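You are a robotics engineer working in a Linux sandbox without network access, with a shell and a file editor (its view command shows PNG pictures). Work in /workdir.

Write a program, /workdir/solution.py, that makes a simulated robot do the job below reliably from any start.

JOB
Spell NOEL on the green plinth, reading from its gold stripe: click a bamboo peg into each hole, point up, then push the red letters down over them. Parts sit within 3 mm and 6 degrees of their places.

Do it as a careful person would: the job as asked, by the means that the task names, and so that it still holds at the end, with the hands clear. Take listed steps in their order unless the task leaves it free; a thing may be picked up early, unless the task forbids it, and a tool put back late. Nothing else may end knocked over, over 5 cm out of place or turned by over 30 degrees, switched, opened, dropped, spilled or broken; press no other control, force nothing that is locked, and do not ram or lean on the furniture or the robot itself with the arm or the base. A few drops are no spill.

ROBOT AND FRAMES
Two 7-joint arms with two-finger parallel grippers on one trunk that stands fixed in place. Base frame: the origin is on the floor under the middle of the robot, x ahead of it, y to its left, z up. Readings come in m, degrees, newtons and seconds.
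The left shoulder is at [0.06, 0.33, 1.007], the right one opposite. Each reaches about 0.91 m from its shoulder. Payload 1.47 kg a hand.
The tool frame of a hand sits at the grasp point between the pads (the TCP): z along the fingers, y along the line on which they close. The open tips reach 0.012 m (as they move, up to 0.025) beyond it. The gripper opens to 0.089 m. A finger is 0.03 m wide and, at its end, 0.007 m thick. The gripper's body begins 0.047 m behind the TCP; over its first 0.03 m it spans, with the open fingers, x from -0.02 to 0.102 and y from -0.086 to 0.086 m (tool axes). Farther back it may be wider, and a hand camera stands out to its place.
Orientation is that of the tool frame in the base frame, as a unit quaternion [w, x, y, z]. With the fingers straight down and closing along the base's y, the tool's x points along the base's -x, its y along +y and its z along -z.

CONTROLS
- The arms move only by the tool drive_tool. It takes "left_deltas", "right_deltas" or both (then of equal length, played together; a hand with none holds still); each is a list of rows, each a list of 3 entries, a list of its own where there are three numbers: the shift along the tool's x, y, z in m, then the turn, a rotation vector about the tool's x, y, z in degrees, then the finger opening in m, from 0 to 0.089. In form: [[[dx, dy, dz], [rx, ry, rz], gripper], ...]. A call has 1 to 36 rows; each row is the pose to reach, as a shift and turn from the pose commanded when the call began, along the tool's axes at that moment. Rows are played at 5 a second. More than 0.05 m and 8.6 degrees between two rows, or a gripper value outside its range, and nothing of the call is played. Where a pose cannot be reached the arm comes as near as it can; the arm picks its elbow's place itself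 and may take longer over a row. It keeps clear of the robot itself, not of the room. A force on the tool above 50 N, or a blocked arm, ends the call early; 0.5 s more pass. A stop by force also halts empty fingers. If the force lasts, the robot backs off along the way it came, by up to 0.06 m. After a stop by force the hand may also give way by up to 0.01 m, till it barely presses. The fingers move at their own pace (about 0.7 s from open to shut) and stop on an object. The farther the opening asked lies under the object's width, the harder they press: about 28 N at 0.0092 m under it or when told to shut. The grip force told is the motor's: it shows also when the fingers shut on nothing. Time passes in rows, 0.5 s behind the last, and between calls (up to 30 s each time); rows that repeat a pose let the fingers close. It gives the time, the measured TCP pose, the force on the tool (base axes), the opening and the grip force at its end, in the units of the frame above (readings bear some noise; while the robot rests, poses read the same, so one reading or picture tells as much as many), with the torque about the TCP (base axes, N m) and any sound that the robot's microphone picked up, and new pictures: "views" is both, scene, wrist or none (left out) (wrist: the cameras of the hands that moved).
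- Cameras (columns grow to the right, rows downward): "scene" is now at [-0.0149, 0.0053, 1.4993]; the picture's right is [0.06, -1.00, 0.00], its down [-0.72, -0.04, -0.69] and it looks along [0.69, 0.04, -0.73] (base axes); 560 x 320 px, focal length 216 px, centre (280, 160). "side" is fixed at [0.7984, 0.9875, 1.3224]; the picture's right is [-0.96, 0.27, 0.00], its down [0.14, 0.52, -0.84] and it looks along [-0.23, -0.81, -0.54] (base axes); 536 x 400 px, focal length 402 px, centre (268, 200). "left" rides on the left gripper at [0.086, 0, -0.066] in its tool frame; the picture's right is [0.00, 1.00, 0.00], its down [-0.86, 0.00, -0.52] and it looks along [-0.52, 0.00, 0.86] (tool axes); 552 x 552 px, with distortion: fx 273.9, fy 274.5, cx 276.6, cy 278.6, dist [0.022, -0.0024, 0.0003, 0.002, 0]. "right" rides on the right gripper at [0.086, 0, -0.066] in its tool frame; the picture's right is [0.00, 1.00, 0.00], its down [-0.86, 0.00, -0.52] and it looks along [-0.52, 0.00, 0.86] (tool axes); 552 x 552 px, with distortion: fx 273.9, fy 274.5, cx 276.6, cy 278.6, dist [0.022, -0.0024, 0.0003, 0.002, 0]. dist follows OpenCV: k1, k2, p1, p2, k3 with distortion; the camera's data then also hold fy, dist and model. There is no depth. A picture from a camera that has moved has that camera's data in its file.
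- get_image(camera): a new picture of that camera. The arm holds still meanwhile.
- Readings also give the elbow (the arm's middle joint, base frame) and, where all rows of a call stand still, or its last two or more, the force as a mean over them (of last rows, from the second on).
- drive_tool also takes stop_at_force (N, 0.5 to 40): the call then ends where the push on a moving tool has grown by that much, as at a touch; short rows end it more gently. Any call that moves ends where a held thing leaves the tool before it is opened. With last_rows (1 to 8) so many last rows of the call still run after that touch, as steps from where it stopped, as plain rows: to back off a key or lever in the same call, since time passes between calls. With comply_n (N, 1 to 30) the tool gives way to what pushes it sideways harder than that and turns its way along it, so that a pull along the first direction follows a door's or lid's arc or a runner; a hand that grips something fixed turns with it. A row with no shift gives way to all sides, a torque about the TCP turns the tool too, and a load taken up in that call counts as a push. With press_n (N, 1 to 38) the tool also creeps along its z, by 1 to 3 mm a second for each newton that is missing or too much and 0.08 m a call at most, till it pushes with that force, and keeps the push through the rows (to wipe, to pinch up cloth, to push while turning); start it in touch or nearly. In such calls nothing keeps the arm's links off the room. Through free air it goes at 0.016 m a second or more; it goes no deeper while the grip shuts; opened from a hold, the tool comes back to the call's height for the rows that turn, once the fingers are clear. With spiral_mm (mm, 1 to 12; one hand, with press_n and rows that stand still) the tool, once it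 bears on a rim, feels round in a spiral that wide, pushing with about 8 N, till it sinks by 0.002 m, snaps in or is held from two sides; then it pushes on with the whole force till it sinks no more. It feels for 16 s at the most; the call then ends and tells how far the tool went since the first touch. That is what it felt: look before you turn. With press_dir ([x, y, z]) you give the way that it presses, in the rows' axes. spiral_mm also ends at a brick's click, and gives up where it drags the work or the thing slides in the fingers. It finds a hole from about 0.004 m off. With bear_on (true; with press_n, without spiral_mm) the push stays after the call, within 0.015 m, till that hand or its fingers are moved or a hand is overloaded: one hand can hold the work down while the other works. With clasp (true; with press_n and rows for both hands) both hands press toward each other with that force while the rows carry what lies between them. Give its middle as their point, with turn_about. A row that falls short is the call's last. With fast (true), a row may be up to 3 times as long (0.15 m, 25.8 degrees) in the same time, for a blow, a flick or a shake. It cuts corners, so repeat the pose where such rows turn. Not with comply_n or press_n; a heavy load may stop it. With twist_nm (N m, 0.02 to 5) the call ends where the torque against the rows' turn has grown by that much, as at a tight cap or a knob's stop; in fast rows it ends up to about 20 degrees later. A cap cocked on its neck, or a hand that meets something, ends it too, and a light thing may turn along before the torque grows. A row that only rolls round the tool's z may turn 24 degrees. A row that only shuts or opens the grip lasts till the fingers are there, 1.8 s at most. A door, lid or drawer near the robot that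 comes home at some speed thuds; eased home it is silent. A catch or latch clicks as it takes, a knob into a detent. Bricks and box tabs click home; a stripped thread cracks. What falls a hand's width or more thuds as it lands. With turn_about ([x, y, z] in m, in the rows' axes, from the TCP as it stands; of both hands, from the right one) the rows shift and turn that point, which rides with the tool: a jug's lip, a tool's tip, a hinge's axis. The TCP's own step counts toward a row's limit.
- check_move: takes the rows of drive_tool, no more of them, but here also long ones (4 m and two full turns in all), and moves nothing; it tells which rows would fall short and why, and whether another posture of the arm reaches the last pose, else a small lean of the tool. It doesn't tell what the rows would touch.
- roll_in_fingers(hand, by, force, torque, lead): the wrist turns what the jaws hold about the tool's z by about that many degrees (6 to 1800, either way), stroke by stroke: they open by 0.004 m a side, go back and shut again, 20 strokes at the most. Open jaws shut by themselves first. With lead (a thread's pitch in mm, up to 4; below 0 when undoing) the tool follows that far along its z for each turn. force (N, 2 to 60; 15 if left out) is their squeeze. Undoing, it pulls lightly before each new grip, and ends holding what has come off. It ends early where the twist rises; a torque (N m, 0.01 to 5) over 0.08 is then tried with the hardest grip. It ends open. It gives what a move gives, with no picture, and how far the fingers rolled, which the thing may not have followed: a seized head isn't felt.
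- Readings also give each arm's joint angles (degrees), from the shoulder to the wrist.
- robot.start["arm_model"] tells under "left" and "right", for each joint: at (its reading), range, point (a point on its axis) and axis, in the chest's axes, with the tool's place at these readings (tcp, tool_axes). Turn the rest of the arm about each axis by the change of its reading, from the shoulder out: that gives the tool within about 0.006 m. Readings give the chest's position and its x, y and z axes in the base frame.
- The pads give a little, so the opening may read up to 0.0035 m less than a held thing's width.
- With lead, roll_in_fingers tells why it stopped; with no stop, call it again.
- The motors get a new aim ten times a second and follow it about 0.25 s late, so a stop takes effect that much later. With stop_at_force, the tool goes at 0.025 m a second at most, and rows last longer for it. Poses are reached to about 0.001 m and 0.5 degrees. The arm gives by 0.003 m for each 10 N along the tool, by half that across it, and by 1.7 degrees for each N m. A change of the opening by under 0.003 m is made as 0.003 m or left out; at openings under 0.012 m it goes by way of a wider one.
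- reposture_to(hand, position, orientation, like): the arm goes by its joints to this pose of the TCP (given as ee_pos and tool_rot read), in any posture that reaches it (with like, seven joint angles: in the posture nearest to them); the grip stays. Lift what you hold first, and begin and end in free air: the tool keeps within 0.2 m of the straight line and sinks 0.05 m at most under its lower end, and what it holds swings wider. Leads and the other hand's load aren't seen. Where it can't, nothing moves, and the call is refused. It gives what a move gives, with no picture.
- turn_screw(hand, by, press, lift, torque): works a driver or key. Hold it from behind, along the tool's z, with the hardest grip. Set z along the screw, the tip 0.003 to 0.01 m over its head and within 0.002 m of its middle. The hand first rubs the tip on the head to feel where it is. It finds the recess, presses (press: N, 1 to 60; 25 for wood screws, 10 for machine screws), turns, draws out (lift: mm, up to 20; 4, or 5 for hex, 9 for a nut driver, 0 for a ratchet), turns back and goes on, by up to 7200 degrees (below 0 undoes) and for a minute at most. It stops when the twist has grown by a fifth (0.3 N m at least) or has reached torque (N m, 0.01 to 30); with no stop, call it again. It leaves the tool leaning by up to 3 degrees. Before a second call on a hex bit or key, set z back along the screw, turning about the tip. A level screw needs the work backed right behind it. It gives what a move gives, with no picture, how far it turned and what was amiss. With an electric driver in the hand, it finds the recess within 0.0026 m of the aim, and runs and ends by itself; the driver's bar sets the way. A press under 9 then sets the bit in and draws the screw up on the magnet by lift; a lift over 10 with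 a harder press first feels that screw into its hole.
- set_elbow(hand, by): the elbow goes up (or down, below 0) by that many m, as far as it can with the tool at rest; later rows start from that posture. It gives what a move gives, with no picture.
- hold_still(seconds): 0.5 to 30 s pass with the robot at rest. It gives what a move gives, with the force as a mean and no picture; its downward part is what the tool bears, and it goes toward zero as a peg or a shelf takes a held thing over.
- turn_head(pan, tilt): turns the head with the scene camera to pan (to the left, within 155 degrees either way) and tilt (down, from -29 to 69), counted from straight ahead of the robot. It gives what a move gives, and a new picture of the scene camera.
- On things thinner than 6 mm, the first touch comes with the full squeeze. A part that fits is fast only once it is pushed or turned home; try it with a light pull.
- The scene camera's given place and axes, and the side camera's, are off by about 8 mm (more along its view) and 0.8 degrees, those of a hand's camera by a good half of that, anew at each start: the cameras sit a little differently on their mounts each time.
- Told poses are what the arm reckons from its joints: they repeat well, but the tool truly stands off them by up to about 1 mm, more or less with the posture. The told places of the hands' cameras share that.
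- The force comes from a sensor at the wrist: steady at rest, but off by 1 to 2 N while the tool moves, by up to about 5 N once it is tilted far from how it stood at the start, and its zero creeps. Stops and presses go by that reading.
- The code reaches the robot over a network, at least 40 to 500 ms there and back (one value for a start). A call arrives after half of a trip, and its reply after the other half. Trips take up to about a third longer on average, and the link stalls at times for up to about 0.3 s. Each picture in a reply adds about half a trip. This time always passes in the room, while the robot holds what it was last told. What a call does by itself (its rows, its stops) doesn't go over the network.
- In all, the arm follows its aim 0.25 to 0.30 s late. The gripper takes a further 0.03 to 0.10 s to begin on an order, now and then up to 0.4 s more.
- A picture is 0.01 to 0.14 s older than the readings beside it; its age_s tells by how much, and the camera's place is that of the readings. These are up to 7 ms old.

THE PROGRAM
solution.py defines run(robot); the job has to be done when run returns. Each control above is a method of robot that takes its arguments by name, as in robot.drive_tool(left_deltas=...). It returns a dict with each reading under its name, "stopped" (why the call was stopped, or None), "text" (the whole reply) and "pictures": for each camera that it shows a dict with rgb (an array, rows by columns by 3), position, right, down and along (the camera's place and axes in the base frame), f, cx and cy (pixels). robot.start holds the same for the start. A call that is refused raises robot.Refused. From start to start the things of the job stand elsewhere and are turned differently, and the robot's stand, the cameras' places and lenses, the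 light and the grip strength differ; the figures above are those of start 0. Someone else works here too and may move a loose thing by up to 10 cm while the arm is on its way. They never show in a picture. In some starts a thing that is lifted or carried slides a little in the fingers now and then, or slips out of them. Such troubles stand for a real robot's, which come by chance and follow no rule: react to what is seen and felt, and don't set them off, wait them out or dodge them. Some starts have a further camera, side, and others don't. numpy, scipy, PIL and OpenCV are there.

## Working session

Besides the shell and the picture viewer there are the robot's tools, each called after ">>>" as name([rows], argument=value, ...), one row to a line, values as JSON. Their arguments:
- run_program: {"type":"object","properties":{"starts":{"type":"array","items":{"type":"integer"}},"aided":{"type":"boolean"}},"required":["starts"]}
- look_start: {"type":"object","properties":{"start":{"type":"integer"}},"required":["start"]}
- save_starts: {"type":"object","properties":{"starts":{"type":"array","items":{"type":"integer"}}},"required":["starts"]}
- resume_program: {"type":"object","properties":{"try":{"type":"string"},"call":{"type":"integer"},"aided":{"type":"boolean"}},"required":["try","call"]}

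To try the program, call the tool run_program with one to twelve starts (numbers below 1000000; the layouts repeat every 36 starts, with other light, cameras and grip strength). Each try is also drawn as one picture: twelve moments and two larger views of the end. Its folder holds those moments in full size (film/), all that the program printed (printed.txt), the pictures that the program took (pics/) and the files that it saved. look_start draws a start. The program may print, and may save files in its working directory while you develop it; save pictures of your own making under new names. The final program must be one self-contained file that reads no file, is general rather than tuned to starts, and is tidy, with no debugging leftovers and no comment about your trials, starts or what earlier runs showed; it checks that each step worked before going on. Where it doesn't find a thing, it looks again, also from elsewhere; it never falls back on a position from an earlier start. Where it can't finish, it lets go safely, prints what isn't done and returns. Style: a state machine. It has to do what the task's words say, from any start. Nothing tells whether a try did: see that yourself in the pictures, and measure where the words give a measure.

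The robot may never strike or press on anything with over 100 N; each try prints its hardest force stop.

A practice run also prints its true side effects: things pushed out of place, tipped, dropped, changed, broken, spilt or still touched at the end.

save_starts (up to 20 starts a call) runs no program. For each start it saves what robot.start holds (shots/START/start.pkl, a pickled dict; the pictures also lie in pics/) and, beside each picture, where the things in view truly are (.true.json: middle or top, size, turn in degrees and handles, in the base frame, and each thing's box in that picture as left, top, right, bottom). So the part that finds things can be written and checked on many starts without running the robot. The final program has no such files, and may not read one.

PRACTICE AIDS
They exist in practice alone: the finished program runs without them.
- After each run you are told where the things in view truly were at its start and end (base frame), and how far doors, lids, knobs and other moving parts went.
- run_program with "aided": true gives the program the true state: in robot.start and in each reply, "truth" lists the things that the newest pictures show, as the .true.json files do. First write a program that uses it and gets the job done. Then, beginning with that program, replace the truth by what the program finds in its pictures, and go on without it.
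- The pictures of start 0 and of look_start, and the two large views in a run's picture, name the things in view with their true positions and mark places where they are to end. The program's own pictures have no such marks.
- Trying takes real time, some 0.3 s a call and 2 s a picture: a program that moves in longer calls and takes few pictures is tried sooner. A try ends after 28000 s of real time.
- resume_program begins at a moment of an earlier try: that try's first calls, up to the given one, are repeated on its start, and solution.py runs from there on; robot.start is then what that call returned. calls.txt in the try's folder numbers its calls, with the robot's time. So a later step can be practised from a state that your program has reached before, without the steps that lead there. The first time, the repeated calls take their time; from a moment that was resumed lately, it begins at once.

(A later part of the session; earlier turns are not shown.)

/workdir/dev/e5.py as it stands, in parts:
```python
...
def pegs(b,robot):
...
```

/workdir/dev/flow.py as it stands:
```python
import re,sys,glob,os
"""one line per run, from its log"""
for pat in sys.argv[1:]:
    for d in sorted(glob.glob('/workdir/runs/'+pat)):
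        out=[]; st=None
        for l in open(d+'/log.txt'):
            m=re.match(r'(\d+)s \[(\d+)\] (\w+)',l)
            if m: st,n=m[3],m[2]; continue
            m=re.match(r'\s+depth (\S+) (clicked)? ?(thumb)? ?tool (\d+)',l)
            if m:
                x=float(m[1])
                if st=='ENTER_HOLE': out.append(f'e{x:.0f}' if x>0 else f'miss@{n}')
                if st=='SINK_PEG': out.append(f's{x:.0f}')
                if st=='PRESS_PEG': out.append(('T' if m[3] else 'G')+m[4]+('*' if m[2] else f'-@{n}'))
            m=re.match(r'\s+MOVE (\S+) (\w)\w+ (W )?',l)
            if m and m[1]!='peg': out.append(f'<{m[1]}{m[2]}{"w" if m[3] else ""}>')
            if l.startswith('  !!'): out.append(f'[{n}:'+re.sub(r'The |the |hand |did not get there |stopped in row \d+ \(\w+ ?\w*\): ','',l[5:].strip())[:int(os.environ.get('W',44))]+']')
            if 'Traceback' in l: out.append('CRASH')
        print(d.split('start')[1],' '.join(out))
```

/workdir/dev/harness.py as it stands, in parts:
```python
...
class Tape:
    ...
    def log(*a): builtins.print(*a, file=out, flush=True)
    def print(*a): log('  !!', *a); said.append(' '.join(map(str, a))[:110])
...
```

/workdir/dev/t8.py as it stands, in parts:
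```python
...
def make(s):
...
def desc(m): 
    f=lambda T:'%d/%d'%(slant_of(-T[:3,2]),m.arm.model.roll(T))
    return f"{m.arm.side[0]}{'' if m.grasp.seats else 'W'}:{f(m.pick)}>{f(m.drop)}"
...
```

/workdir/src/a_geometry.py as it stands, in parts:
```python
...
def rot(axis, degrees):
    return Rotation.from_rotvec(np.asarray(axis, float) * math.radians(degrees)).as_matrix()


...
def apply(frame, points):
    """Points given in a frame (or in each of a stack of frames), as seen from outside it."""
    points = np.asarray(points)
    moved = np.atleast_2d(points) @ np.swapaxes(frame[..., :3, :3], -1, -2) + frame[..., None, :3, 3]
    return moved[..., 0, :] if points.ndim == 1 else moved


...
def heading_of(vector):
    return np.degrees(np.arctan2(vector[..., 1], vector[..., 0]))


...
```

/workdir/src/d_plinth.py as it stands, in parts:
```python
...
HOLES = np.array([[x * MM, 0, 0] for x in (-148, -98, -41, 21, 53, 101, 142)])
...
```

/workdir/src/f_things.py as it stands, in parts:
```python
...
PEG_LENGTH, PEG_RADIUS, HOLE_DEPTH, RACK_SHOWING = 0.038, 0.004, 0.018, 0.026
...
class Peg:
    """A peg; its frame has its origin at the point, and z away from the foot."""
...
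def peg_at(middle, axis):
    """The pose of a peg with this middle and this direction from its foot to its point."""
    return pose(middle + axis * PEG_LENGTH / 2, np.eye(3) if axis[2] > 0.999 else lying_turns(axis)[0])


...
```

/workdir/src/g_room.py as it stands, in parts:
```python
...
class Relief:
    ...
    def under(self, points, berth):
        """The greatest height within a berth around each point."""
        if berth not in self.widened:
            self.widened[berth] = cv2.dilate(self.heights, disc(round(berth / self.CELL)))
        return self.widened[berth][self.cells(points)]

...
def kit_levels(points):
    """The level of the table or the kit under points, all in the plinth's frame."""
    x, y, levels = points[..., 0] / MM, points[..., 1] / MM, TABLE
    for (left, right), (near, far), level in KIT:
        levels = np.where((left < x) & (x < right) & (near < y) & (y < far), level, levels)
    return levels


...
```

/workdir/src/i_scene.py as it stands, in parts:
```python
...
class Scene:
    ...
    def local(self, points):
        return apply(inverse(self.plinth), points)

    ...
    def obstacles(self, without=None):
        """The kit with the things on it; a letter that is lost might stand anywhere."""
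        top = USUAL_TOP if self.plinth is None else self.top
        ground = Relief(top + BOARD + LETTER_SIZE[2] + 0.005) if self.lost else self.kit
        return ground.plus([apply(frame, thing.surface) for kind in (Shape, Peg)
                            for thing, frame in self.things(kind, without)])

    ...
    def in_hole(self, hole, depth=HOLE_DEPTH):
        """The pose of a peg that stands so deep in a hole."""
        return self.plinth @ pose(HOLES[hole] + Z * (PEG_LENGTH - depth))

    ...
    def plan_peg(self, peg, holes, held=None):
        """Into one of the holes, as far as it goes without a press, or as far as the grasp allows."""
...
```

```bash
cd /workdir/dev && cat > t49.py <<'EOF'
from t8 import *
rng=np.random.default_rng(int(sys.argv[3]) if len(sys.argv)>3 else 0); res=[]
for s in eval(sys.argv[1]):
  for trial in range(int(sys.argv[2])):
    sc=make(s); k=rng.integers(0,7)
    for i in range(k): sc.pegs[i]=Peg(sc.in_hole(i),.776,i); sc.pegs[i].home=True
    for i in range(k+1,7): sc.pegs[i]=Peg(sc.in_hole(i),.776,i); sc.pegs[i].home=True
    del sc.pegs[k]; ob=sc.obstacles()
    while True:
        x,y=HOLES[k,0]+rng.normal()*.06,rng.uniform(-.2,.09); ax=rot(Z,rng.uniform(0,360))@X
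        if rng.random()<.3:  # rolled against a wall
            y=rng.choice([-.0485,-.1035,-.1365,.0345,-.0345,.0485,-.1845]); ax=rot(Z,rng.choice([90,-90])+rng.normal()*2)@X
        g=apply(sc.plinth,[x,y,0]); lv=kit_levels(np.array([x,y,0.]))
        fr=peg_at(g+Z*(lv+PEG_RADIUS),ax); p=Peg(fr); pts=apply(fr,p.surface)
        line=sc.local(apply(fr,np.linspace(0.3,.7,5)[:,None]*Peg.foot))
        if (ob.under(pts,0)<=.776+lv+1e-4).all() and (kit_levels(line)==lv).all(): break
    sc.pegs.append(p); t0=time.time(); c,m=sc.plan_peg(p,[k])
    near=min(np.linalg.norm(apply(f,sh.surface)[:,:2]-fr[:2,3],axis=1).min() for sh,f in sc.letters.items())
    print(s,k,'x %4.0f y %4.0f lv %3.0f head %4.0f letter %3.0f'%(x*1e3,y*1e3,lv*1e3,heading_of(ax),near*1e3),'FAIL' if not m else '%.1f %s'%(c,desc(m)),'%.1fs'%(time.time()-t0),flush=True)
EOF
(timeout 1700 python t49.py '[2,9,21,3,14,24]' 25 > /tmp/cov.txt 2>&1 &) ; sleep 45; cat /tmp/cov.txt
```

```text
2 5 x  123 y  -24 lv   0 head  -97 letter  88 10.5 rW:0/62>0/36 0.8s
2 4 x   40 y   12 lv   0 head   63 letter 174 FAIL 0.3s
2 0 x -123 y   34 lv -12 head   91 letter 111 FAIL 0.3s
2 4 x   26 y  -11 lv   0 head -112 letter 165 5.0 r:60/83>29/125 0.4s
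2 6 x  233 y  -28 lv -24 head  122 letter  39 5.1 r:60/-102>29/51 0.4s
2 0 x -167 y -136 lv -24 head  -89 letter 118 5.3 l:53/127>37/-144 0.4s
2 2 x  -41 y -104 lv -24 head  -89 letter 231 FAIL 0.3s
2 3 x  -50 y -184 lv -36 head   89 letter 211 FAIL 0.4s
2 6 x  262 y  -46 lv -24 head  -77 letter  53 FAIL 0.3s
2 2 x -106 y  -48 lv -24 head  -92 letter 160 FAIL 0.4s
2 4 x   68 y   82 lv -36 head  -40 letter 125 11.4 rW:15/113>15/-107 0.8s
2 6 x   99 y -184 lv -36 head  -90 letter 184 FAIL 0.4s
2 0 x  -97 y -125 lv -12 head   87 letter 143 4.8 l:60/-101>29/-61 0.5s
2 5 x   55 y -164 lv -24 head  104 letter 258 5.0 r:60/-124>29/-110 0.5s
2 6 x  221 y  -18 lv -24 head  -15 letter   7 FAIL 0.4s
2 3 x   90 y   48 lv -24 head   91 letter 124 FAIL 0.4s
2 6 x  125 y -121 lv -12 head -107 letter 147 7.6 r:45/82>45/104 0.5s
2 2 x  -73 y -122 lv -12 head  -49 letter 196 4.8 r:60/108>29/89 0.5s
2 1 x  -76 y   78 lv -36 head  -27 letter 206 FAIL 0.4s
2 6 x  204 y -128 lv -24 head   51 letter 101 4.9 r:60/-146>29/134 0.5s
2 0 x -111 y  -85 lv -24 head  -32 letter 149 8.0 r:45/115>45/90 0.6s
2 5 x  -16 y   34 lv -12 head  -87 letter 192 FAIL 0.4s
2 3 x   -8 y  -87 lv -24 head   23 letter 235 7.9 l:45/-127>45/-105 0.5s
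2 4 x  136 y  -85 lv -24 head  -46 letter 112 11.3 rW:15/105>15/-107 0.9s
2 4 x   30 y   88 lv -36 head  -79 letter 153 6.9 r:53/99>37/119 0.5s
9 5 x   37 y  -82 lv -24 head    0 letter 185 10.8 lW:0/-148>0/-31 0.7s
9 2 x  -52 y    4 lv   0 head  -64 letter 169 11.0 lW:0/136>0/-31 0.6s
9 5 x  163 y  -77 lv -24 head   -7 letter  76 10.8 rW:0/153>0/86 0.7s
9 2 x  -14 y -115 lv -12 head  -84 letter 196 5.0 r:60/94>29/120 0.4s
9 3 x -155 y  -86 lv -24 head   27 letter  81 10.6 lW:0/-138>0/-31 0.8s
9 0 x -130 y    6 lv   0 head -155 letter  94 10.7 lW:0/39>0/-31 0.8s
9 2 x  -14 y  -86 lv -24 head  -89 letter 204 5.4 r:53/87>37/115 0.4s
9 4 x   -2 y -149 lv -24 head -117 letter 180 FAIL 0.4s
9 6 x   76 y   74 lv -36 head   72 letter 210 FAIL 0.4s
9 3 x   -2 y   56 lv -24 head  -76 letter 210 FAIL 0.4s
9 0 x -239 y  -38 lv -24 head    4 letter  33 FAIL 0.4s
9 2 x  -22 y   48 lv -24 head   90 letter 154 FAIL 0.4s
9 4 x   42 y -160 lv -24 head  113 letter 171 5.0 r:60/-115>29/-103 0.5s
9 2 x -124 y -169 lv -24 head  163 letter 120 5.3 r:60/-95>29/-109 0.4s
9 4 x    4 y   17 lv   0 head -128 letter 222 11.9 rW:35/33>35/76 0.8s
9 2 x  -34 y    0 lv   0 head  -31 letter 178 12.0 lW:0/171>0/-31 0.8s
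9 1 x -135 y   17 lv   0 head   31 letter  58 FAIL 0.4s
9 6 x  145 y -136 lv -24 head   90 letter  73 FAIL 0.4s
9 5 x   33 y -117 lv -12 head   82 letter 187 5.0 l:60/-96>29/-120 0.4s
9 5 x   47 y   82 lv -36 head -118 letter 202 FAIL 0.3s
9 4 x  118 y -136 lv -24 head   91 letter  99 FAIL 0.4s
9 5 x  147 y  -93 lv -24 head -153 letter  64 FAIL 0.4s
9 5 x   69 y  -88 lv -24 head   59 letter 165 5.4 l:53/-104>37/-115 0.4s
9 6 x  168 y -143 lv -24 head -131 letter  14 11.7 lW:15/87>15/-29 0.8s
9 6 x  189 y -137 lv -24 head   27 letter  41 FAIL 0.3s
21 0 x  -84 y   24 lv   0 head  -64 letter 182 FAIL 0.4s
21 1 x -116 y -120 lv -12 head  130 letter  57 FAIL 0.4s
21 4 x  144 y  -15 lv   0 head -117 letter  36 FAIL 0.4s
21 3 x    6 y  -19 lv   0 head -147 letter  79 11.9 rW:35/10>35/-18 0.7s
21 3 x   54 y  -22 lv   0 head -140 letter  33 FAIL 0.4s
21 2 x  -83 y   86 lv -36 head  154 letter 203 FAIL 0.4s
21 3 x   21 y  -48 lv -24 head   92 letter  90 FAIL 0.4s
21 3 x   43 y -136 lv -24 head  -88 letter  56 FAIL 0.4s
21 1 x  -99 y -147 lv -24 head  107 letter  63 FAIL 0.3s
21 5 x  179 y -106 lv -24 head -102 letter  42 FAIL 0.4s
21 1 x  -73 y -184 lv -36 head  -91 letter 127 FAIL 0.4s
21 1 x -112 y -144 lv -24 head  -79 letter  89 FAIL 0.4s
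21 1 x -104 y -136 lv -24 head   94 letter  61 FAIL 0.4s
21 1 x -167 y -136 lv -24 head  -89 letter  40 6.6 l:53/114>37/118 0.4s
21 3 x  -53 y  -34 lv -12 head  -88 letter 127 FAIL 0.4s
21 1 x  -87 y -104 lv -24 head   92 letter  93 FAIL 0.3s
21 5 x   50 y  -79 lv -24 head  139 letter  54 FAIL 0.4s
21 1 x -108 y   -9 lv   0 head   31 letter 147 FAIL 0.4s
21 6 x  163 y -198 lv -36 head -100 letter 114 FAIL 0.4s
21 2 x  -15 y -184 lv -36 head  -90 letter 130 FAIL 0.4s
21 2 x   -2 y  -90 lv -24 head   43 letter 106 FAIL 0.4s
21 1 x -192 y   48 lv -24 head   95 letter 115 FAIL 0.4s
21 1 x  -52 y -160 lv -24 head -121 letter 144 5.3 l:60/105>29/123 0.4s
21 4 x   52 y  -34 lv -12 head   85 letter  64 FAIL 0.4s
21 0 x -119 y  -65 lv -24 head   80 letter 105 FAIL 0.4s
3 5 x  103 y -184 lv -36 head   90 letter 212 FAIL 0.4s
3 6 x  164 y   39 lv -12 head   62 letter 148 FAIL 0.3s
3 3 x   30 y  -34 lv -12 head   89 letter 246 FAIL 0.3s
3 6 x  106 y  -62 lv -24 head   47 letter 196 FAIL 0.3s
3 0 x  -66 y   34 lv -12 head   89 letter 171 FAIL 0.4s
3 1 x  -78 y  -48 lv -24 head  -92 letter 176 FAIL 0.4s
3 1 x  -14 y  -11 lv   0 head   99 letter 205 10.4 lW:0/-54>0/-52 0.8s
3 2 x -110 y   34 lv -12 head  -91 letter 165 FAIL 0.4s
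3 5 x  184 y -184 lv -36 head  -94 letter 110 FAIL 0.4s
3 5 x  199 y   41 lv -24 head -171 letter  88 FAIL 0.4s
3 6 x  171 y   48 lv -24 head  -91 letter 110 FAIL 0.4s
3 0 x  -73 y   12 lv   0 head -156 letter 175 FAIL 0.4s
3 5 x  133 y -136 lv -24 head  -89 letter 133 FAIL 0.4s
3 3 x   72 y   34 lv -12 head  -91 letter 197 FAIL 0.4s
3 1 x  -25 y -155 lv -24 head   -3 letter 222 10.1 lW:0/-150>0/127 0.8s
3 3 x   33 y -168 lv -24 head   58 letter 267 4.9 l:60/-108>29/-122 0.5s
```

>>> run_program(starts=[0,1,2,3,4,6,7,9,11,15,16,33], aided=true)

```text
start 0: the program ran to its end; ended at 625 s after 340 calls; force stops 0; side effects: none; picture: runs/025_start0/film.png
truly, at the start (base frame, m): tall letter n middle [0.651, -0.025, 0.807], turned 6.0 degrees; tall letter o middle [0.586, 0.346, 0.807], turned 178.0 degrees; tall letter e middle [0.642, -0.332, 0.775], turned -15.0 degrees; tall letter l middle [0.658, 0.57, 0.755], turned -164.0 degrees; bamboo peg middle [0.625, 0.25, 0.771], turned -90.0 degrees; bamboo peg middle [0.625, 0.21, 0.771], turned -90.0 degrees; bamboo peg middle [0.625, 0.17, 0.771], turned -90.0 degrees; bamboo peg middle [0.625, 0.13, 0.771], turned -90.0 degrees; bamboo peg middle [0.625, 0.09, 0.771], turned -90.0 degrees; bamboo peg middle [0.625, 0.05, 0.771], turned -90.0 degrees; bamboo peg middle [0.625, 0.01, 0.771], turned -90.0 degrees; sign kit board middle [0.685, 0.13, 0.752], turned -90.0 degrees
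truly, at the end (base frame, m): tall letter n middle [0.618, -0.107, 0.807], turned 0.0 degrees; tall letter o middle [0.586, 0.346, 0.807], turned 178.0 degrees; tall letter e middle [0.642, -0.332, 0.775], turned -15.0 degrees; tall letter l middle [0.658, 0.57, 0.755], turned -164.0 degrees; bamboo peg middle [0.745, 0.279, 0.776], turned -88.0 degrees; bamboo peg middle [0.745, 0.229, 0.776], turned -89.0 degrees; bamboo peg middle [0.745, 0.172, 0.776], turned -89.0 degrees; bamboo peg middle [0.746, 0.11, 0.776], turned -89.0 degrees; bamboo peg middle [0.746, 0.078, 0.776], turned -89.0 degrees; bamboo peg middle [0.746, 0.03, 0.776], turned -87.0 degrees; bamboo peg middle [0.662, -0.009, 0.756], turned -143.0 degrees
t=624 calls=340 CARRY: forced drop | The peg is not where it was. | Not done: no peg is clicked into hole 7; the N is not on its pegs; the O is not on its pegs; the E is not on i

start 1: the program ran to its end; ended at 470 s after 273 calls; force stops 0; side effects: none; picture: runs/025_start1/film.png
truly, at the start (base frame, m): tall letter n middle [0.724, -0.32, 0.807], turned 9.0 degrees; tall letter o middle [0.692, 0.259, 0.807], turned 171.0 degrees; tall letter e middle [0.606, -0.282, 0.807], turned 152.0 degrees; tall letter l middle [0.584, 0.381, 0.807], turned 149.0 degrees; bamboo peg middle [0.625, 0.15, 0.771], turned -90.0 degrees; bamboo peg middle [0.625, 0.11, 0.771], turned -90.0 degrees; bamboo peg middle [0.625, 0.07, 0.771], turned -90.0 degrees; bamboo peg middle [0.625, 0.03, 0.771], turned -90.0 degrees; bamboo peg middle [0.625, -0.01, 0.771], turned -90.0 degrees; bamboo peg middle [0.625, -0.05, 0.771], turned -90.0 degrees; bamboo peg middle [0.625, -0.09, 0.771], turned -90.0 degrees
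truly, at the end (base frame, m): tall letter n middle [0.724, -0.32, 0.807], turned 9.0 degrees; tall letter o middle [0.692, 0.259, 0.807], turned 171.0 degrees; tall letter e middle [0.606, -0.282, 0.807], turned 152.0 degrees; tall letter l middle [0.584, 0.381, 0.807], turned 149.0 degrees; bamboo peg middle [0.746, 0.178, 0.776], turned -89.0 degrees; bamboo peg middle [0.746, 0.128, 0.776], turned -89.0 degrees; bamboo peg middle [0.746, 0.071, 0.776], turned -78.0 degrees; bamboo peg middle [0.746, 0.009, 0.776], turned -92.0 degrees; bamboo peg middle [0.746, -0.023, 0.776], turned -89.0 degrees; bamboo peg middle [0.746, -0.071, 0.776], turned -91.0 degrees; bamboo peg middle [0.746, -0.112, 0.776], turned -119.0 degrees
truly, parts that move: second pink pin box lid turns from 0 (shut) to 95 (open) degrees: -0 at the start, -0 to -0 on the way, -0 at the end
t=470 calls=273 CARRY: forced drop | Not done: the N is not on its pegs; the O is not on its pegs; the E is not on its pegs; the L is not on its pe

start 2: the program ran to its end; ended at 417 s after 264 calls; force stops 0; side effects: none; picture: runs/025_start2/film.png
truly, at the start (base frame, m): tall letter n middle [0.488, -0.346, 0.807], turned 132.0 degrees; tall letter o middle [0.561, 0.326, 0.807], turned 79.0 degrees; tall letter e middle [0.625, -0.249, 0.807], turned -139.0 degrees; tall letter l middle [0.552, 0.243, 0.807], turned 174.0 degrees; bamboo peg middle [0.475, 0.1, 0.771], turned -90.0 degrees; bamboo peg middle [0.475, 0.06, 0.771], turned -90.0 degrees; bamboo peg middle [0.475, 0.02, 0.771], turned -90.0 degrees; bamboo peg middle [0.475, -0.02, 0.771], turned -90.0 degrees; bamboo peg middle [0.475, -0.06, 0.771], turned -90.0 degrees; bamboo peg middle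 [0.475, -0.1, 0.771], turned -90.0 degrees; bamboo peg middle [0.475, -0.14, 0.771], turned -90.0 degrees; sign plinth middle [0.595, -0.02, 0.764], turned -90.0 degrees; sign kit board middle [0.535, -0.02, 0.752], turned -90.0 degrees; foam letter b middle [0.783, -0.044, 0.761], turned 171.0 degrees; number one template middle [0.803, 0.166, 0.74], turned -90.0 degrees; set square middle [0.786, 0.091, 0.741], turned -178.0 degrees
truly, at the end (base frame, m): tall letter n middle [0.488, -0.346, 0.807], turned 132.0 degrees; tall letter o middle [0.561, 0.326, 0.807], turned 79.0 degrees; tall letter e middle [0.625, -0.249, 0.807], turned -139.0 degrees; tall letter l middle [0.552, 0.243, 0.807], turned 174.0 degrees; bamboo peg middle [0.596, 0.129, 0.776], turned -90.0 degrees; bamboo peg middle [0.596, 0.079, 0.776], turned -90.0 degrees; bamboo peg middle [0.596, 0.022, 0.776], turned -103.0 degrees; bamboo peg middle [0.596, -0.04, 0.776], turned -90.0 degrees; bamboo peg middle [0.596, -0.072, 0.776], turned -88.0 degrees; bamboo peg middle [0.596, -0.12, 0.776], turned -90.0 degrees; bamboo peg middle [0.596, -0.161, 0.776], turned -92.0 degrees
truly, parts that move: second pink pin box lid turns from 0 (shut) to 95 (open) degrees: -0 at the start, -0 to -0 on the way, -0 at the end
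t=417 calls=264 CARRY: forced drop | Not done: the N is not on its pegs; the O is not on its pegs; the E is not on its pegs; the L is not on its pe

start 3: the program ran to its end; ended at 648 s after 343 calls; force stops 0; side effects: none; picture: runs/025_start3/film.png
truly, at the start (base frame, m): tall letter n middle [0.54, -0.29, 0.807], turned -107.0 degrees; tall letter o middle [0.686, 0.391, 0.807], turned -52.0 degrees; tall letter e middle [0.647, -0.29, 0.807], turned -50.0 degrees; tall letter l middle [0.586, 0.301, 0.807], turned -95.0 degrees; bamboo peg middle [0.525, 0.15, 0.771], turned -90.0 degrees; bamboo peg middle [0.525, 0.11, 0.771], turned -90.0 degrees; bamboo peg middle [0.525, 0.07, 0.771], turned -90.0 degrees; bamboo peg middle [0.525, 0.03, 0.771], turned -90.0 degrees; bamboo peg middle [0.525, -0.01, 0.771], turned -90.0 degrees; bamboo peg middle [0.525, -0.05, 0.771], turned -90.0 degrees; bamboo peg middle [0.525, -0.09, 0.771], turned -90.0 degrees; sign kit board middle [0.585, 0.03, 0.752], turned -90.0 degrees; sign plinth middle [0.645, 0.03, 0.764], turned -90.0 degrees
truly, at the end (base frame, m): tall letter n middle [0.54, -0.29, 0.807], turned -107.0 degrees; tall letter o middle [0.686, 0.391, 0.807], turned -52.0 degrees; tall letter e middle [0.647, -0.29, 0.807], turned -50.0 degrees; tall letter l middle [0.586, 0.301, 0.807], turned -95.0 degrees; bamboo peg middle [0.579, 0.167, 0.756], turned -90.0 degrees; bamboo peg middle [0.646, 0.177, 0.776], turned -88.0 degrees; bamboo peg middle [0.646, 0.127, 0.776], turned -89.0 degrees; bamboo peg middle [0.645, 0.07, 0.776], turned -90.0 degrees; bamboo peg middle [0.645, 0.008, 0.776], turned -91.0 degrees; bamboo peg middle [0.645, -0.024, 0.776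], turned -90.0 degrees; bamboo peg middle [0.645, -0.072, 0.776], turned -88.0 degrees
truly, parts that move: second pink pin box lid turns from 0 (shut) to 95 (open) degrees: -0 at the start, -0 to -0 on the way, -0 at the end
t=648 calls=343 CARRY: forced drop | Not done: no peg is clicked into hole 7; the N is not on its pegs; the O is not on its pegs; the E is not on i

start 4: the program ran to its end; ended at 402 s after 242 calls; force stops 0; side effects: none; picture: runs/025_start4/film.png
truly, at the start (base frame, m): tall letter n middle [0.441, 0.011, 0.807], turned -166.0 degrees; tall letter o middle [0.587, 0.404, 0.807], turned 41.0 degrees; tall letter e middle [0.569, -0.058, 0.807], turned 18.0 degrees; tall letter l middle [0.601, 0.472, 0.807], turned 9.0 degrees; bamboo peg middle [0.475, 0.3, 0.771], turned -90.0 degrees; bamboo peg middle [0.475, 0.26, 0.771], turned -90.0 degrees; bamboo peg middle [0.475, 0.22, 0.771], turned -90.0 degrees; bamboo peg middle [0.475, 0.18, 0.771], turned -90.0 degrees; bamboo peg middle [0.475, 0.14, 0.771], turned -90.0 degrees; bamboo peg middle [0.475, 0.1, 0.771], turned -90.0 degrees; bamboo peg middle [0.475, 0.06, 0.771], turned -90.0 degrees; sign kit board middle [0.535, 0.18, 0.752], turned -90.0 degrees; sign plinth middle [0.595, 0.18, 0.764], turned -90.0 degrees
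truly, at the end (base frame, m): tall letter n middle [0.441, 0.011, 0.807], turned -166.0 degrees; tall letter o middle [0.587, 0.404, 0.807], turned 41.0 degrees; tall letter e middle [0.569, -0.058, 0.807], turned 18.0 degrees; tall letter l middle [0.601, 0.472, 0.807], turned 9.0 degrees; bamboo peg middle [0.596, 0.329, 0.776], turned -90.0 degrees; bamboo peg middle [0.596, 0.279, 0.776], turned -89.0 degrees; bamboo peg middle [0.596, 0.222, 0.776], turned -89.0 degrees; bamboo peg middle [0.595, 0.16, 0.776], turned -90.0 degrees; bamboo peg middle [0.595, 0.128, 0.776], turned -90.0 degrees; bamboo peg middle [0.595, 0.08, 0.776], turned -88.0 degrees; bamboo peg middle [0.594, 0.039, 0.776], turned -87.0 degrees
t=402 calls=242 Not done: the N is not on its pegs; the O is not on its pegs; the E is not on its pegs; the L is not on its pe

start 6: the program ran to its end; ended at 569 s after 282 calls; force stops 0; side effects: none; picture: runs/025_start6/film.png
truly, at the start (base frame, m): tall letter n middle [0.479, 0.071, 0.807], turned 94.0 degrees; tall letter o middle [0.548, 0.377, 0.807], turned -125.0 degrees; tall letter e middle [0.569, -0.217, 0.807], turned 143.0 degrees; tall letter l middle [0.631, 0.426, 0.807], turned 132.0 degrees; bamboo peg middle [0.525, 0.25, 0.771], turned -90.0 degrees; bamboo peg middle [0.525, 0.21, 0.771], turned -90.0 degrees; bamboo peg middle [0.525, 0.17, 0.771], turned -90.0 degrees; bamboo peg middle [0.525, 0.13, 0.771], turned -90.0 degrees; bamboo peg middle [0.525, 0.09, 0.771], turned -90.0 degrees; bamboo peg middle [0.525, 0.05, 0.771], turned -90.0 degrees; bamboo peg middle [0.525, 0.01, 0.771], turned -90.0 degrees; sign kit board middle [0.585, 0.13, 0.752], turned -90.0 degrees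; sign plinth middle [0.645, 0.13, 0.764], turned -90.0 degrees
truly, at the end (base frame, m): tall letter n middle [0.479, 0.071, 0.807], turned 94.0 degrees; tall letter o middle [0.548, 0.377, 0.807], turned -126.0 degrees; tall letter e middle [0.569, -0.217, 0.807], turned 143.0 degrees; tall letter l middle [0.631, 0.426, 0.807], turned 132.0 degrees; bamboo peg middle [0.645, 0.278, 0.776], turned -88.0 degrees; bamboo peg middle [0.645, 0.228, 0.776], turned -88.0 degrees; bamboo peg middle [0.645, 0.171, 0.776], turned -88.0 degrees; bamboo peg middle [0.645, 0.109, 0.776], turned -88.0 degrees; bamboo peg middle [0.645, 0.077, 0.776], turned -90.0 degrees; bamboo peg middle [0.645, 0.029, 0.776], turned -59.0 degrees; bamboo peg middle [0.645, -0.012, 0.776], turned -97.0 degrees
t=569 calls=282 CARRY: forced drop | Not done: the N is not on its pegs; the O is not on its pegs; the E is not on its pegs; the L is not on its pe

start 7: the program ran to its end; ended at 586 s after 330 calls; force stops 0; side effects: none; picture: runs/025_start7/film.png
truly, at the start (base frame, m): tall letter n middle [0.47, 0.16, 0.807], turned 82.0 degrees; tall letter o middle [0.682, 0.457, 0.807], turned 72.0 degrees; tall letter e middle [0.665, -0.047, 0.807], turned -166.0 degrees; tall letter l middle [0.53, 0.472, 0.807], turned -19.0 degrees; bamboo peg middle [0.525, 0.3, 0.771], turned -90.0 degrees; bamboo peg middle [0.525, 0.26, 0.771], turned -90.0 degrees; bamboo peg middle [0.525, 0.22, 0.771], turned -90.0 degrees; bamboo peg middle [0.525, 0.18, 0.771], turned -90.0 degrees; bamboo peg middle [0.525, 0.14, 0.771], turned -90.0 degrees; bamboo peg middle [0.525, 0.1, 0.771], turned -90.0 degrees; bamboo peg middle [0.525, 0.06, 0.771], turned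 -90.0 degrees; sign kit board middle [0.585, 0.18, 0.752], turned -90.0 degrees; sign plinth middle [0.645, 0.18, 0.764], turned -90.0 degrees
truly, at the end (base frame, m): tall letter n middle [0.47, 0.16, 0.807], turned 82.0 degrees; tall letter o middle [0.682, 0.457, 0.807], turned 72.0 degrees; tall letter e middle [0.567, 0.416, 0.807], turned 180.0 degrees; tall letter l middle [0.53, 0.472, 0.807], turned -19.0 degrees; bamboo peg middle [0.645, 0.329, 0.776], turned -90.0 degrees; bamboo peg middle [0.645, 0.279, 0.776], turned -90.0 degrees; bamboo peg middle [0.645, 0.222, 0.776], turned -89.0 degrees; bamboo peg middle [0.538, -0.04, 0.756], turned 135.0 degrees; bamboo peg middle [0.645, 0.16, 0.776], turned -119.0 degrees; bamboo peg middle [0.645, 0.128, 0.776], turned -44.0 degrees; bamboo peg middle [0.645, 0.08, 0.776], turned -87.0 degrees
t=586 calls=330 CARRY: forced drop | The peg is held point down. | There is no way on with the peg as it sits in the fingers. | Not done: no peg is clicked into hole 7; the N is not on its pegs; the O is not on its pegs; the E is not on i

start 9: the program ran to its end; ended at 458 s after 263 calls; force stops 0; side effects: none; picture: runs/025_start9/film.png
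truly, at the start (base frame, m): tall letter n middle [0.544, -0.202, 0.807], turned -53.0 degrees; tall letter o middle [0.74, 0.248, 0.807], turned -19.0 degrees; tall letter e middle [0.656, -0.231, 0.807], turned 171.0 degrees; tall letter l middle [0.56, 0.288, 0.807], turned 171.0 degrees; bamboo peg middle [0.575, 0.15, 0.771], turned -90.0 degrees; bamboo peg middle [0.575, 0.11, 0.771], turned -90.0 degrees; bamboo peg middle [0.575, 0.07, 0.771], turned -90.0 degrees; bamboo peg middle [0.575, 0.03, 0.771], turned -90.0 degrees; bamboo peg middle [0.575, -0.01, 0.771], turned -90.0 degrees; bamboo peg middle [0.575, -0.05, 0.771], turned -90.0 degrees; bamboo peg middle [0.575, -0.09, 0.771], turned -90.0 degrees; sign kit board middle [0.635, 0.03, 0.752], turned -90.0 degrees; sign plinth middle [0.695, 0.03, 0.764], turned -90.0 degrees; foam number three middle [0.908, -0.255, 0.762], turned 114.0 degrees; round template middle [0.904, -0.238, 0.74], turned -90.0 degrees
truly, at the end (base frame, m): tall letter n middle [0.544, -0.202, 0.807], turned -53.0 degrees; tall letter o middle [0.74, 0.248, 0.807], turned -19.0 degrees; tall letter e middle [0.656, -0.231, 0.807], turned 171.0 degrees; tall letter l middle [0.56, 0.288, 0.807], turned 171.0 degrees; bamboo peg middle [0.696, 0.179, 0.776], turned -87.0 degrees; bamboo peg middle [0.696, 0.129, 0.776], turned -63.0 degrees; bamboo peg middle [0.696, 0.072, 0.776], turned -83.0 degrees; bamboo peg middle [0.696, 0.01, 0.776], turned -89.0 degrees; bamboo peg middle [0.696, -0.022, 0.776], turned -88.0 degrees; bamboo peg middle [0.696, -0.07, 0.776], turned -76.0 degrees; bamboo peg middle [0.696, -0.111, 0.776], turned -90.0 degrees
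truly, parts that move: second pink pin box lid turns from 0 (shut) to 95 (open) degrees: -0 at the start, -0 to -0 on the way, -0 at the end
t=458 calls=263 CARRY: forced drop | Not done: the N is not on its pegs; the O is not on its pegs; the E is not on its pegs; the L is not on its pe

start 11: the program ran to its end; ended at 569 s after 323 calls; force stops 0; side effects: none; picture: runs/025_start11/film.png
truly, at the start (base frame, m): tall letter n middle [0.742, -0.212, 0.807], turned 134.0 degrees; tall letter o middle [0.536, 0.031, 0.807], turned 89.0 degrees; tall letter e middle [0.616, -0.224, 0.807], turned 147.0 degrees; tall letter l middle [0.727, 0.371, 0.807], turned 141.0 degrees; bamboo peg middle [0.575, 0.2, 0.771], turned -90.0 degrees; bamboo peg middle [0.575, 0.16, 0.771], turned -90.0 degrees; bamboo peg middle [0.575, 0.12, 0.771], turned -90.0 degrees; bamboo peg middle [0.575, 0.08, 0.771], turned -90.0 degrees; bamboo peg middle [0.575, 0.04, 0.771], turned -90.0 degrees; bamboo peg middle [0.575, 0.0, 0.771], turned -90.0 degrees; bamboo peg middle [0.575, -0.04, 0.771], turned -90.0 degrees; sign kit board middle [0.635, 0.08, 0.752], turned -90.0 degrees; sign plinth middle [0.695, 0.08, 0.764], turned -90.0 degrees
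truly, at the end (base frame, m): tall letter n middle [0.742, -0.212, 0.807], turned 134.0 degrees; tall letter o middle [0.57, -0.155, 0.807], turned 60.0 degrees; tall letter e middle [0.616, -0.224, 0.807], turned 147.0 degrees; tall letter l middle [0.727, 0.371, 0.807], turned 141.0 degrees; bamboo peg middle [0.695, 0.229, 0.776], turned -89.0 degrees; bamboo peg middle [0.695, 0.179, 0.776], turned -88.0 degrees; bamboo peg middle [0.695, 0.122, 0.776], turned -88.0 degrees; bamboo peg middle [0.696, 0.06, 0.776], turned -75.0 degrees; bamboo peg middle [0.696, 0.028, 0.776], turned -162.0 degrees; bamboo peg middle [0.696, -0.02, 0.776], turned 179.0 degrees; bamboo peg middle [0.696, -0.061, 0.776], turned -95.0 degrees
t=569 calls=323 CARRY: forced drop | The peg is held point down. | There is no way on with the peg as it sits in the fingers. | Not done: the N is not on its pegs; the O is not on its pegs; the E is not on its pegs; the L is not on its pe

start 15: the program ran to its end; ended at 590 s after 313 calls; force stops 0; side effects: none; picture: runs/025_start15/film.png
truly, at the start (base frame, m): tall letter n middle [0.577, -0.249, 0.807], turned 43.0 degrees; tall letter o middle [0.554, 0.368, 0.807], turned 127.0 degrees; tall letter e middle [0.68, -0.236, 0.807], turned -152.0 degrees; tall letter l middle [0.637, 0.269, 0.807], turned 39.0 degrees; bamboo peg middle [0.575, 0.15, 0.771], turned -90.0 degrees; bamboo peg middle [0.575, 0.11, 0.771], turned -90.0 degrees; bamboo peg middle [0.575, 0.07, 0.771], turned -90.0 degrees; bamboo peg middle [0.575, 0.03, 0.771], turned -90.0 degrees; bamboo peg middle [0.575, -0.01, 0.771], turned -90.0 degrees; bamboo peg middle [0.575, -0.05, 0.771], turned -90.0 degrees; bamboo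 peg middle [0.575, -0.09, 0.771], turned -90.0 degrees; sign kit board middle [0.635, 0.03, 0.752], turned -90.0 degrees; sign plinth middle [0.695, 0.03, 0.764], turned -90.0 degrees; letter x template middle [0.829, 0.393, 0.741], turned -90.0 degrees; letter y template middle [0.864, 0.35, 0.74], turned -90.0 degrees; number one template middle [0.902, 0.216, 0.74], turned -90.0 degrees
truly, at the end (base frame, m): tall letter n middle [0.577, -0.249, 0.807], turned 43.0 degrees; tall letter o middle [0.554, 0.368, 0.807], turned 127.0 degrees; tall letter e middle [0.68, -0.236, 0.807], turned -152.0 degrees; tall letter l middle [0.637, 0.269, 0.807], turned 39.0 degrees; bamboo peg middle [0.696, 0.178, 0.776], turned -2.0 degrees; bamboo peg middle [0.696, 0.128, 0.776], turned -89.0 degrees; bamboo peg middle [0.696, 0.071, 0.776], turned -87.0 degrees; bamboo peg middle [0.696, 0.009, 0.776], turned -89.0 degrees; bamboo peg middle [0.696, -0.023, 0.776], turned -89.0 degrees; bamboo peg middle [0.696, -0.071, 0.776], turned -74.0 degrees; bamboo peg middle [0.696, -0.112, 0.776], turned -105.0 degrees
truly, parts that move: second pink pin box lid turns from 0 (shut) to 95 (open) degrees: -0 at the start, -0 to -0 on the way, -0 at the end
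t=590 calls=313 CARRY: forced drop | GRIP: the fingers shut to 0 mm | Not done: the N is not on its pegs; the O is not on its pegs; the E is not on its pegs; the L is not on its pe

start 16: the program ran to its end; ended at 553 s after 309 calls; force stops 0; side effects: none; picture: runs/025_start16/film.png
truly, at the start (base frame, m): tall letter n middle [0.551, -0.051, 0.807], turned 95.0 degrees; tall letter o middle [0.573, 0.408, 0.807], turned -164.0 degrees; tall letter e middle [0.538, -0.164, 0.807], turned -5.0 degrees; tall letter l middle [0.53, 0.5, 0.807], turned -50.0 degrees; bamboo peg middle [0.525, 0.3, 0.771], turned -90.0 degrees; bamboo peg middle [0.525, 0.26, 0.771], turned -90.0 degrees; bamboo peg middle [0.525, 0.22, 0.771], turned -90.0 degrees; bamboo peg middle [0.525, 0.18, 0.771], turned -90.0 degrees; bamboo peg middle [0.525, 0.14, 0.771], turned -90.0 degrees; bamboo peg middle [0.525, 0.1, 0.771], turned -90.0 degrees; bamboo peg middle [0.525, 0.06, 0.771], turned -90.0 degrees; sign kit board middle [0.585, 0.18, 0.752], turned -90.0 degrees; sign plinth middle [0.645, 0.18, 0.764], turned -90.0 degrees
truly, at the end (base frame, m): tall letter n middle [0.551, -0.051, 0.807], turned 95.0 degrees; tall letter o middle [0.573, 0.408, 0.807], turned -164.0 degrees; tall letter e middle [0.538, -0.164, 0.807], turned -5.0 degrees; tall letter l middle [0.53, 0.5, 0.807], turned -50.0 degrees; bamboo peg middle [0.645, 0.329, 0.776], turned -104.0 degrees; bamboo peg middle [0.645, 0.279, 0.776], turned -105.0 degrees; bamboo peg middle [0.645, 0.222, 0.776], turned -85.0 degrees; bamboo peg middle [0.645, 0.16, 0.776], turned -88.0 degrees; bamboo peg middle [0.644, 0.128, 0.776], turned -90.0 degrees; bamboo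 peg middle [0.644, 0.08, 0.776], turned -89.0 degrees; bamboo peg middle [0.644, 0.039, 0.776], turned -55.0 degrees
t=553 calls=309 CARRY: forced drop | The peg is held point down. | There is no way on with the peg as it sits in the fingers. | CARRY: the left hand did not get there (stopped in row 8 (left hand): the held thing left the tool; the comman | Not done: the N is not on its pegs; the O is not on its pegs; the E is not on its pegs; the L is not on its pe

start 33: the program ran to its end; ended at 481 s after 277 calls; force stops 0; side effects: none; picture: runs/025_start33/film.png
truly, at the start (base frame, m): tall letter n middle [0.565, -0.151, 0.807], turned 2.0 degrees; tall letter o middle [0.565, 0.175, 0.807], turned -83.0 degrees; tall letter e middle [0.675, -0.145, 0.807], turned -169.0 degrees; tall letter l middle [0.493, 0.385, 0.807], turned -128.0 degrees; bamboo peg middle [0.525, 0.2, 0.771], turned -90.0 degrees; bamboo peg middle [0.525, 0.16, 0.771], turned -90.0 degrees; bamboo peg middle [0.525, 0.12, 0.771], turned -90.0 degrees; bamboo peg middle [0.525, 0.08, 0.771], turned -90.0 degrees; bamboo peg middle [0.525, 0.04, 0.771], turned -90.0 degrees; bamboo peg middle [0.525, 0.0, 0.771], turned -90.0 degrees; bamboo peg middle [0.525, -0.04, 0.771], turned -90.0 degrees; sign kit board middle [0.585, 0.08, 0.752], turned -90.0 degrees; sign plinth middle [0.645, 0.08, 0.764], turned -90.0 degrees
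truly, at the end (base frame, m): tall letter n middle [0.565, -0.151, 0.807], turned 2.0 degrees; tall letter o middle [0.565, 0.175, 0.807], turned -83.0 degrees; tall letter e middle [0.675, -0.145, 0.807], turned -169.0 degrees; tall letter l middle [0.493, 0.385, 0.807], turned -128.0 degrees; bamboo peg middle [0.645, 0.229, 0.776], turned -59.0 degrees; bamboo peg middle [0.645, 0.179, 0.776], turned 65.0 degrees; bamboo peg middle [0.645, 0.122, 0.776], turned -59.0 degrees; bamboo peg middle [0.645, 0.06, 0.776], turned -90.0 degrees; bamboo peg middle [0.645, 0.028, 0.776], turned 30.0 degrees; bamboo peg middle [0.644, -0.02, 0.776], turned -102.0 degrees; bamboo peg middle [0.644, -0.061, 0.776], turned -90.0 degrees
t=480 calls=277 CARRY: forced drop | Not done: the N is not on its pegs; the O is not on its pegs; the E is not on its pegs; the L is not on its pe
```

```bash
cd /workdir; python dev/flow.py '025_*'; grep -c FAIL /tmp/cov.txt; wc -l /tmp/cov.txt; for s in 0 1 2 3 6 7 9 11 15 16 33; do echo -n "$s: "; grep -h "loose" runs/025_start$s/log.txt | uniq | cut -c5-100 | head -3; done
```

```text
0 e7 s12 T0* e6 s11 T0* e11 s11 T8* e9 s9 T8* e10 s10 T8* e11 s11 T16* <Nlw> [227:FORCED DROP peg 5 19] [227:CARRY: forced drop] [241:peg is not where it was.] [338:Not done: no peg is clicked into hole 7; N i]
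1 e11 s11 T8* e13 s13 T8* [90:FORCED DROP peg 8 19] [90:CARRY: forced drop] e6 s14 T8* e14 s14 T16* e13 s13 T17* e13 s13 T8* e5 s12 T8* [270:Not done: N is not on its pegs; O is not on ]
11 e11 s11 T0* e12 s12 T1* e12 s12 T1* e11 s11 T0* [143:FORCED DROP peg 12 23] [143:CARRY: forced drop] e6 s12 T8* e9 s9 T0* <Or> [262:peg is held point down.] [262:There is no way on with peg as it sits in fi] e5 s12 T7* [321:Not done: N is not on its pegs; O is not on ]
15 [35:FORCED DROP peg 21 26] [35:CARRY: forced drop] s1 G16-@63 [74:GRIP: fingers shut to 0 mm] e11 s11 s14 G15* e12 s12 T0* e10 s10 T0* e11 s11 T8* e11 s11 T8* e13 s13 T0* e5 s13 T0* [311:Not done: N is not on its pegs; O is not on ]
16 e11 s11 T0* e11 s11 T0* [101:FORCED DROP peg 12 19] [101:CARRY: forced drop] [124:peg is held point down.] [124:There is no way on with peg as it sits in fi] e11 s11 T0* e11 s11 T0* e5 s11 T0* e12 s12 T0* [254:CARRY: left (held thing left tool; commanded] e6 s12 T0* [307:Not done: N is not on its pegs; O is not on ]
2 e12 s12 T1* e12 s12 T0* [89:FORCED DROP peg 3 19] [89:CARRY: forced drop] e11 s11 T0* e5 s12 T0* e13 s13 T0* e11 s11 T1* e12 s12 T0* [261:Not done: N is not on its pegs; O is not on ]
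3 [35:FORCED DROP peg 13 19] [35:CARRY: forced drop] e13 s13 T0* e6 s13 T0* e5 s12 T1* e6 s13 T0* e11 s11 T0* e11 s11 T0* [339:Not done: no peg is clicked into hole 7; N i]
33 e12 s12 T0* e11 s11 T0* e13 s13 T0* e12 s12 T0* e6 s12 T0* [181:FORCED DROP peg 3 19] [181:CARRY: forced drop] e10 s10 T1* e6 s11 T1* [273:Not done: N is not on its pegs; O is not on ]
4 e12 s12 T0* e11 s11 T1* e13 s13 T1* e12 s12 T0* e12 s12 T0* e12 s12 T1* e12 s12 T0* [239:Not done: N is not on its pegs; O is not on ]
6 e14 s14 T0* e12 s12 T0* e13 s13 T0* e6 s12 T0* e11 s11 T0* e6 s12 T0* [213:FORCED DROP peg 7 21] [213:CARRY: forced drop] e13 s13 T0* [279:Not done: N is not on its pegs; O is not on ]
7 e12 s12 T1* e12 s12 T1* e5 s12 T1* [132:FORCED DROP peg 29 37] [132:CARRY: forced drop] e9 s12 T0* miss@198 miss@207 miss@216 [226:peg is held point down.] [226:There is no way on with peg as it sits in fi] e6 s12 T0* e9 s9 T0* <El> <El> [327:Not done: no peg is clicked into hole 7; N i]
9 e9 s12 T0* [77:FORCED DROP peg 19 19] [77:CARRY: forced drop] s13 G15* e6 s10 T0* e13 s13 T8* e12 s12 T8* e5 s11 T0* e5 s11 T0* [261:Not done: N is not on its pegs; O is not on ]
91
150 /tmp/cov.txt
0: loose [305.6, -87.0, 14.0] heading -15 err [-4.8, -166.8, 14.3] tilt 0/90 yaw -143.0
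1: loose [-41.8, -83.6, 14.0] heading 169 err [-0.1, 0.2, 0.1] tilt 0/0
2: 3: 6: loose [122.1, -92.8, 14.0] heading 168 err [-0.3, 1.2, -1.0] tilt 0/0
7: loose [76.9, -3.3, 4.2] heading -94 err [-0.3, 1.6, 0.4] tilt 90/90 yaw -4.0
loose [207.0, -93.5, -20.3] heading 46 err [0.1, -0.2, -0.1] tilt 90/90 yaw 135.0
9: 11: loose [30.7, -109.2, -5.5] heading 156 err [0.0, 0.6, -0.1] tilt 66/66 yaw -81.0
loose [-250.7, -107.7, 14.0] heading -175 err [0.0, 0.0, 0.1] tilt 0/0
15: loose [-152.0, 24.2, 3.8] heading 11 err [0.9, 2.3, -0.8] tilt 90/90 yaw -78.0
16: loose [-41.3, -52.4, 14.3] heading -79 err [0.1, 0.9, 0.2] tilt 0/0
loose [-320.7, 12.6, 14.4] heading -117 err [1.0, 0.4, 0.3] tilt 0/0
loose [132.5, -46.3, 14.1] heading 156 err [1.1, 1.1, -0.1] tilt 0/0
33: 
```

```bash
cd /workdir && for d in runs/01[6-9]* runs/02*; do [ -f $d/log.txt ] && python - $d <<'EOF'
import re,sys
d=sys.argv[1]; mv=None; n=0; ev=[]; st=None; np_=nl=0
for l in open(d+'/log.txt'):
    m=re.match(r'\s+MOVE (\S+)',l)
    if m: mv=m[1]
    m=re.match(r'(\d+)s \[(\d+)\] (\w+)',l)
    if m:
        st=m[3]; n=m[2]
        if st=='GRIP': np_+=mv=='peg'; nl+=mv!='peg'
    if ('left the tool' in l or 'left the fingers' in l or 'slid' in l or 'has moved by' in l or 'been moved' in l) and l.startswith('  !!'): ev.append(f'{n}:{st}:{mv}:'+('OUT' if 'left the' in l else l.strip()[7:36]))
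if ev: print(d[5:],np_,nl,ev)
EOF
done; grep -B12 -A3 "left the tool" runs/025_start16/log.txt | cut -c1-160; cat runs/02*/log.txt runs/01[6-9]*/log.txt | grep -c "\] GRIP"
```

```text
016_start0 14 3 ['57:CHECK_GRIP:peg:peg has moved by 4 mm in the ', '63:PRESS_PEG:peg:peg has moved by 8 mm in the ', '74:PRESS_PEG:peg:peg has moved by 6 mm in the ', '134:CHECK_GRIP:peg:peg has moved by 7 mm in the ', '221:PRESS_PEG:peg:peg has moved by 37 mm in the', '265:CHECK_GRIP:peg:peg has moved by 3 mm in the ']
016_start1 15 0 ['122:PRESS_PEG:peg:peg has moved by 16 mm in the', '215:CHECK_GRIP:peg:peg has moved by 3 mm in the ', '221:PRESS_PEG:peg:peg has moved by 8 mm in the ']
016_start10 8 8 ['141:CHECK_GRIP:peg:peg has moved by 3 mm in the ']
016_start12 9 0 ['96:CHECK_GRIP:peg:peg has moved by 3 mm in the ', '125:CHECK_GRIP:peg:peg has moved by 3 mm in the ', '148:CHECK_GRIP:peg:peg has moved by 3 mm in the ']
016_start21 9 1 ['111:PRESS_PEG:peg:peg has moved by 20 mm in the']
016_start3 6 0 ['53:CHECK_GRIP:peg:peg has moved by 4 mm in the ', '158:CHECK_GRIP:peg:peg has moved by 3 mm in the ', '168:PRESS_PEG:peg:peg has moved by 59 mm in the', '209:CHECK_GRIP:peg:peg has moved by 6 mm in the ', '218:PRESS_PEG:peg:peg has moved by 9 mm in the ', '228:CHECK_GRIP:peg:peg has moved by 3 mm in the ', '234:PRESS_PEG:peg:peg has moved by 10 mm in the']
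016_start9 8 9 ['124:CARRY:peg:OUT']
019_start2 13 7 ['582:RECOVER:O:O has moved by 4 mm in the fi', '723:CHECK_GRIP:L:L has moved by 2 mm in the fi', '728:CHECK_GRIP:L:L has moved by 2 mm in the fi']
020_start2 12 0 ['37:CARRY:peg:OUT']
020_start34 14 1 ['381:APPROACH:peg:E has been moved.']
021_start0 11 0 ['196:AIM_PEG:peg:peg has slid far in the finge']
021_start1 12 0 ['244:AIM_PEG:peg:peg has slid far in the finge']
022_start1 7 0 ['123:AIM_PEG:peg:peg has slid far in the finge', '135:AIM_PEG:peg:peg has slid far in the finge', '146:AIM_PEG:peg:peg has slid far in the finge', '157:AIM_PEG:peg:peg has slid far in the finge', '173:AIM_PEG:peg:peg has slid far in the finge', '179:AIM_PEG:peg:peg has slid far in the finge']
022_start2 5 0 ['88:AIM_PEG:peg:peg has slid far in the finge', '99:AIM_PEG:peg:peg has slid far in the finge']
022_start9 6 0 ['38:CARRY:peg:OUT', '311:APPROACH:peg:E has been moved.']
023_start2 7 4 ['154:CARRY:peg:OUT', '243:CARRY:peg:OUT']
024_start5 7 7 ['298:CHECK_GRIP:N:N has moved by 4 mm in the fi']
025_start16 10 0 ['254:CARRY:peg:OUT']
422s [239] PRESS_PEG
    [243] drive_tool {'stopped': 'row 9 (left hand): the force on the tool changed by as much as was asked; the c'}
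    [244] drive_tool {'heard': 'snap'}
    depth 18.3 clicked thumb tool 0 err [-3.9, 0.6, 0.6] tilt 0/0
437s [247] LET_GO
438s [248] CHOOSE
    MOVE peg left 15/145 > 15/142 from [120.0, -120.0, 14.0] to [142.0, 0.0, 26.0] lean 0 rows 4
438s [248] APPROACH
    measure peg misfit 0.001 err [0.4, -0.3, -0.1] tilt 0/0
442s [252] GRIP
    w 8.0
447s [254] CARRY
    [255] drive_tool {'stopped': 'row 8 (left hand): the held thing left the tool; the commanded pose is now the '}
  !! CARRY: the left hand did not get there (stopped in row 8 (left hand): the held thing left the tool; the commanded pose is now the measured one)
449s [255] RECOVER
449s [255] PUT_AWAY
449s [255] CHOOSE
745
```

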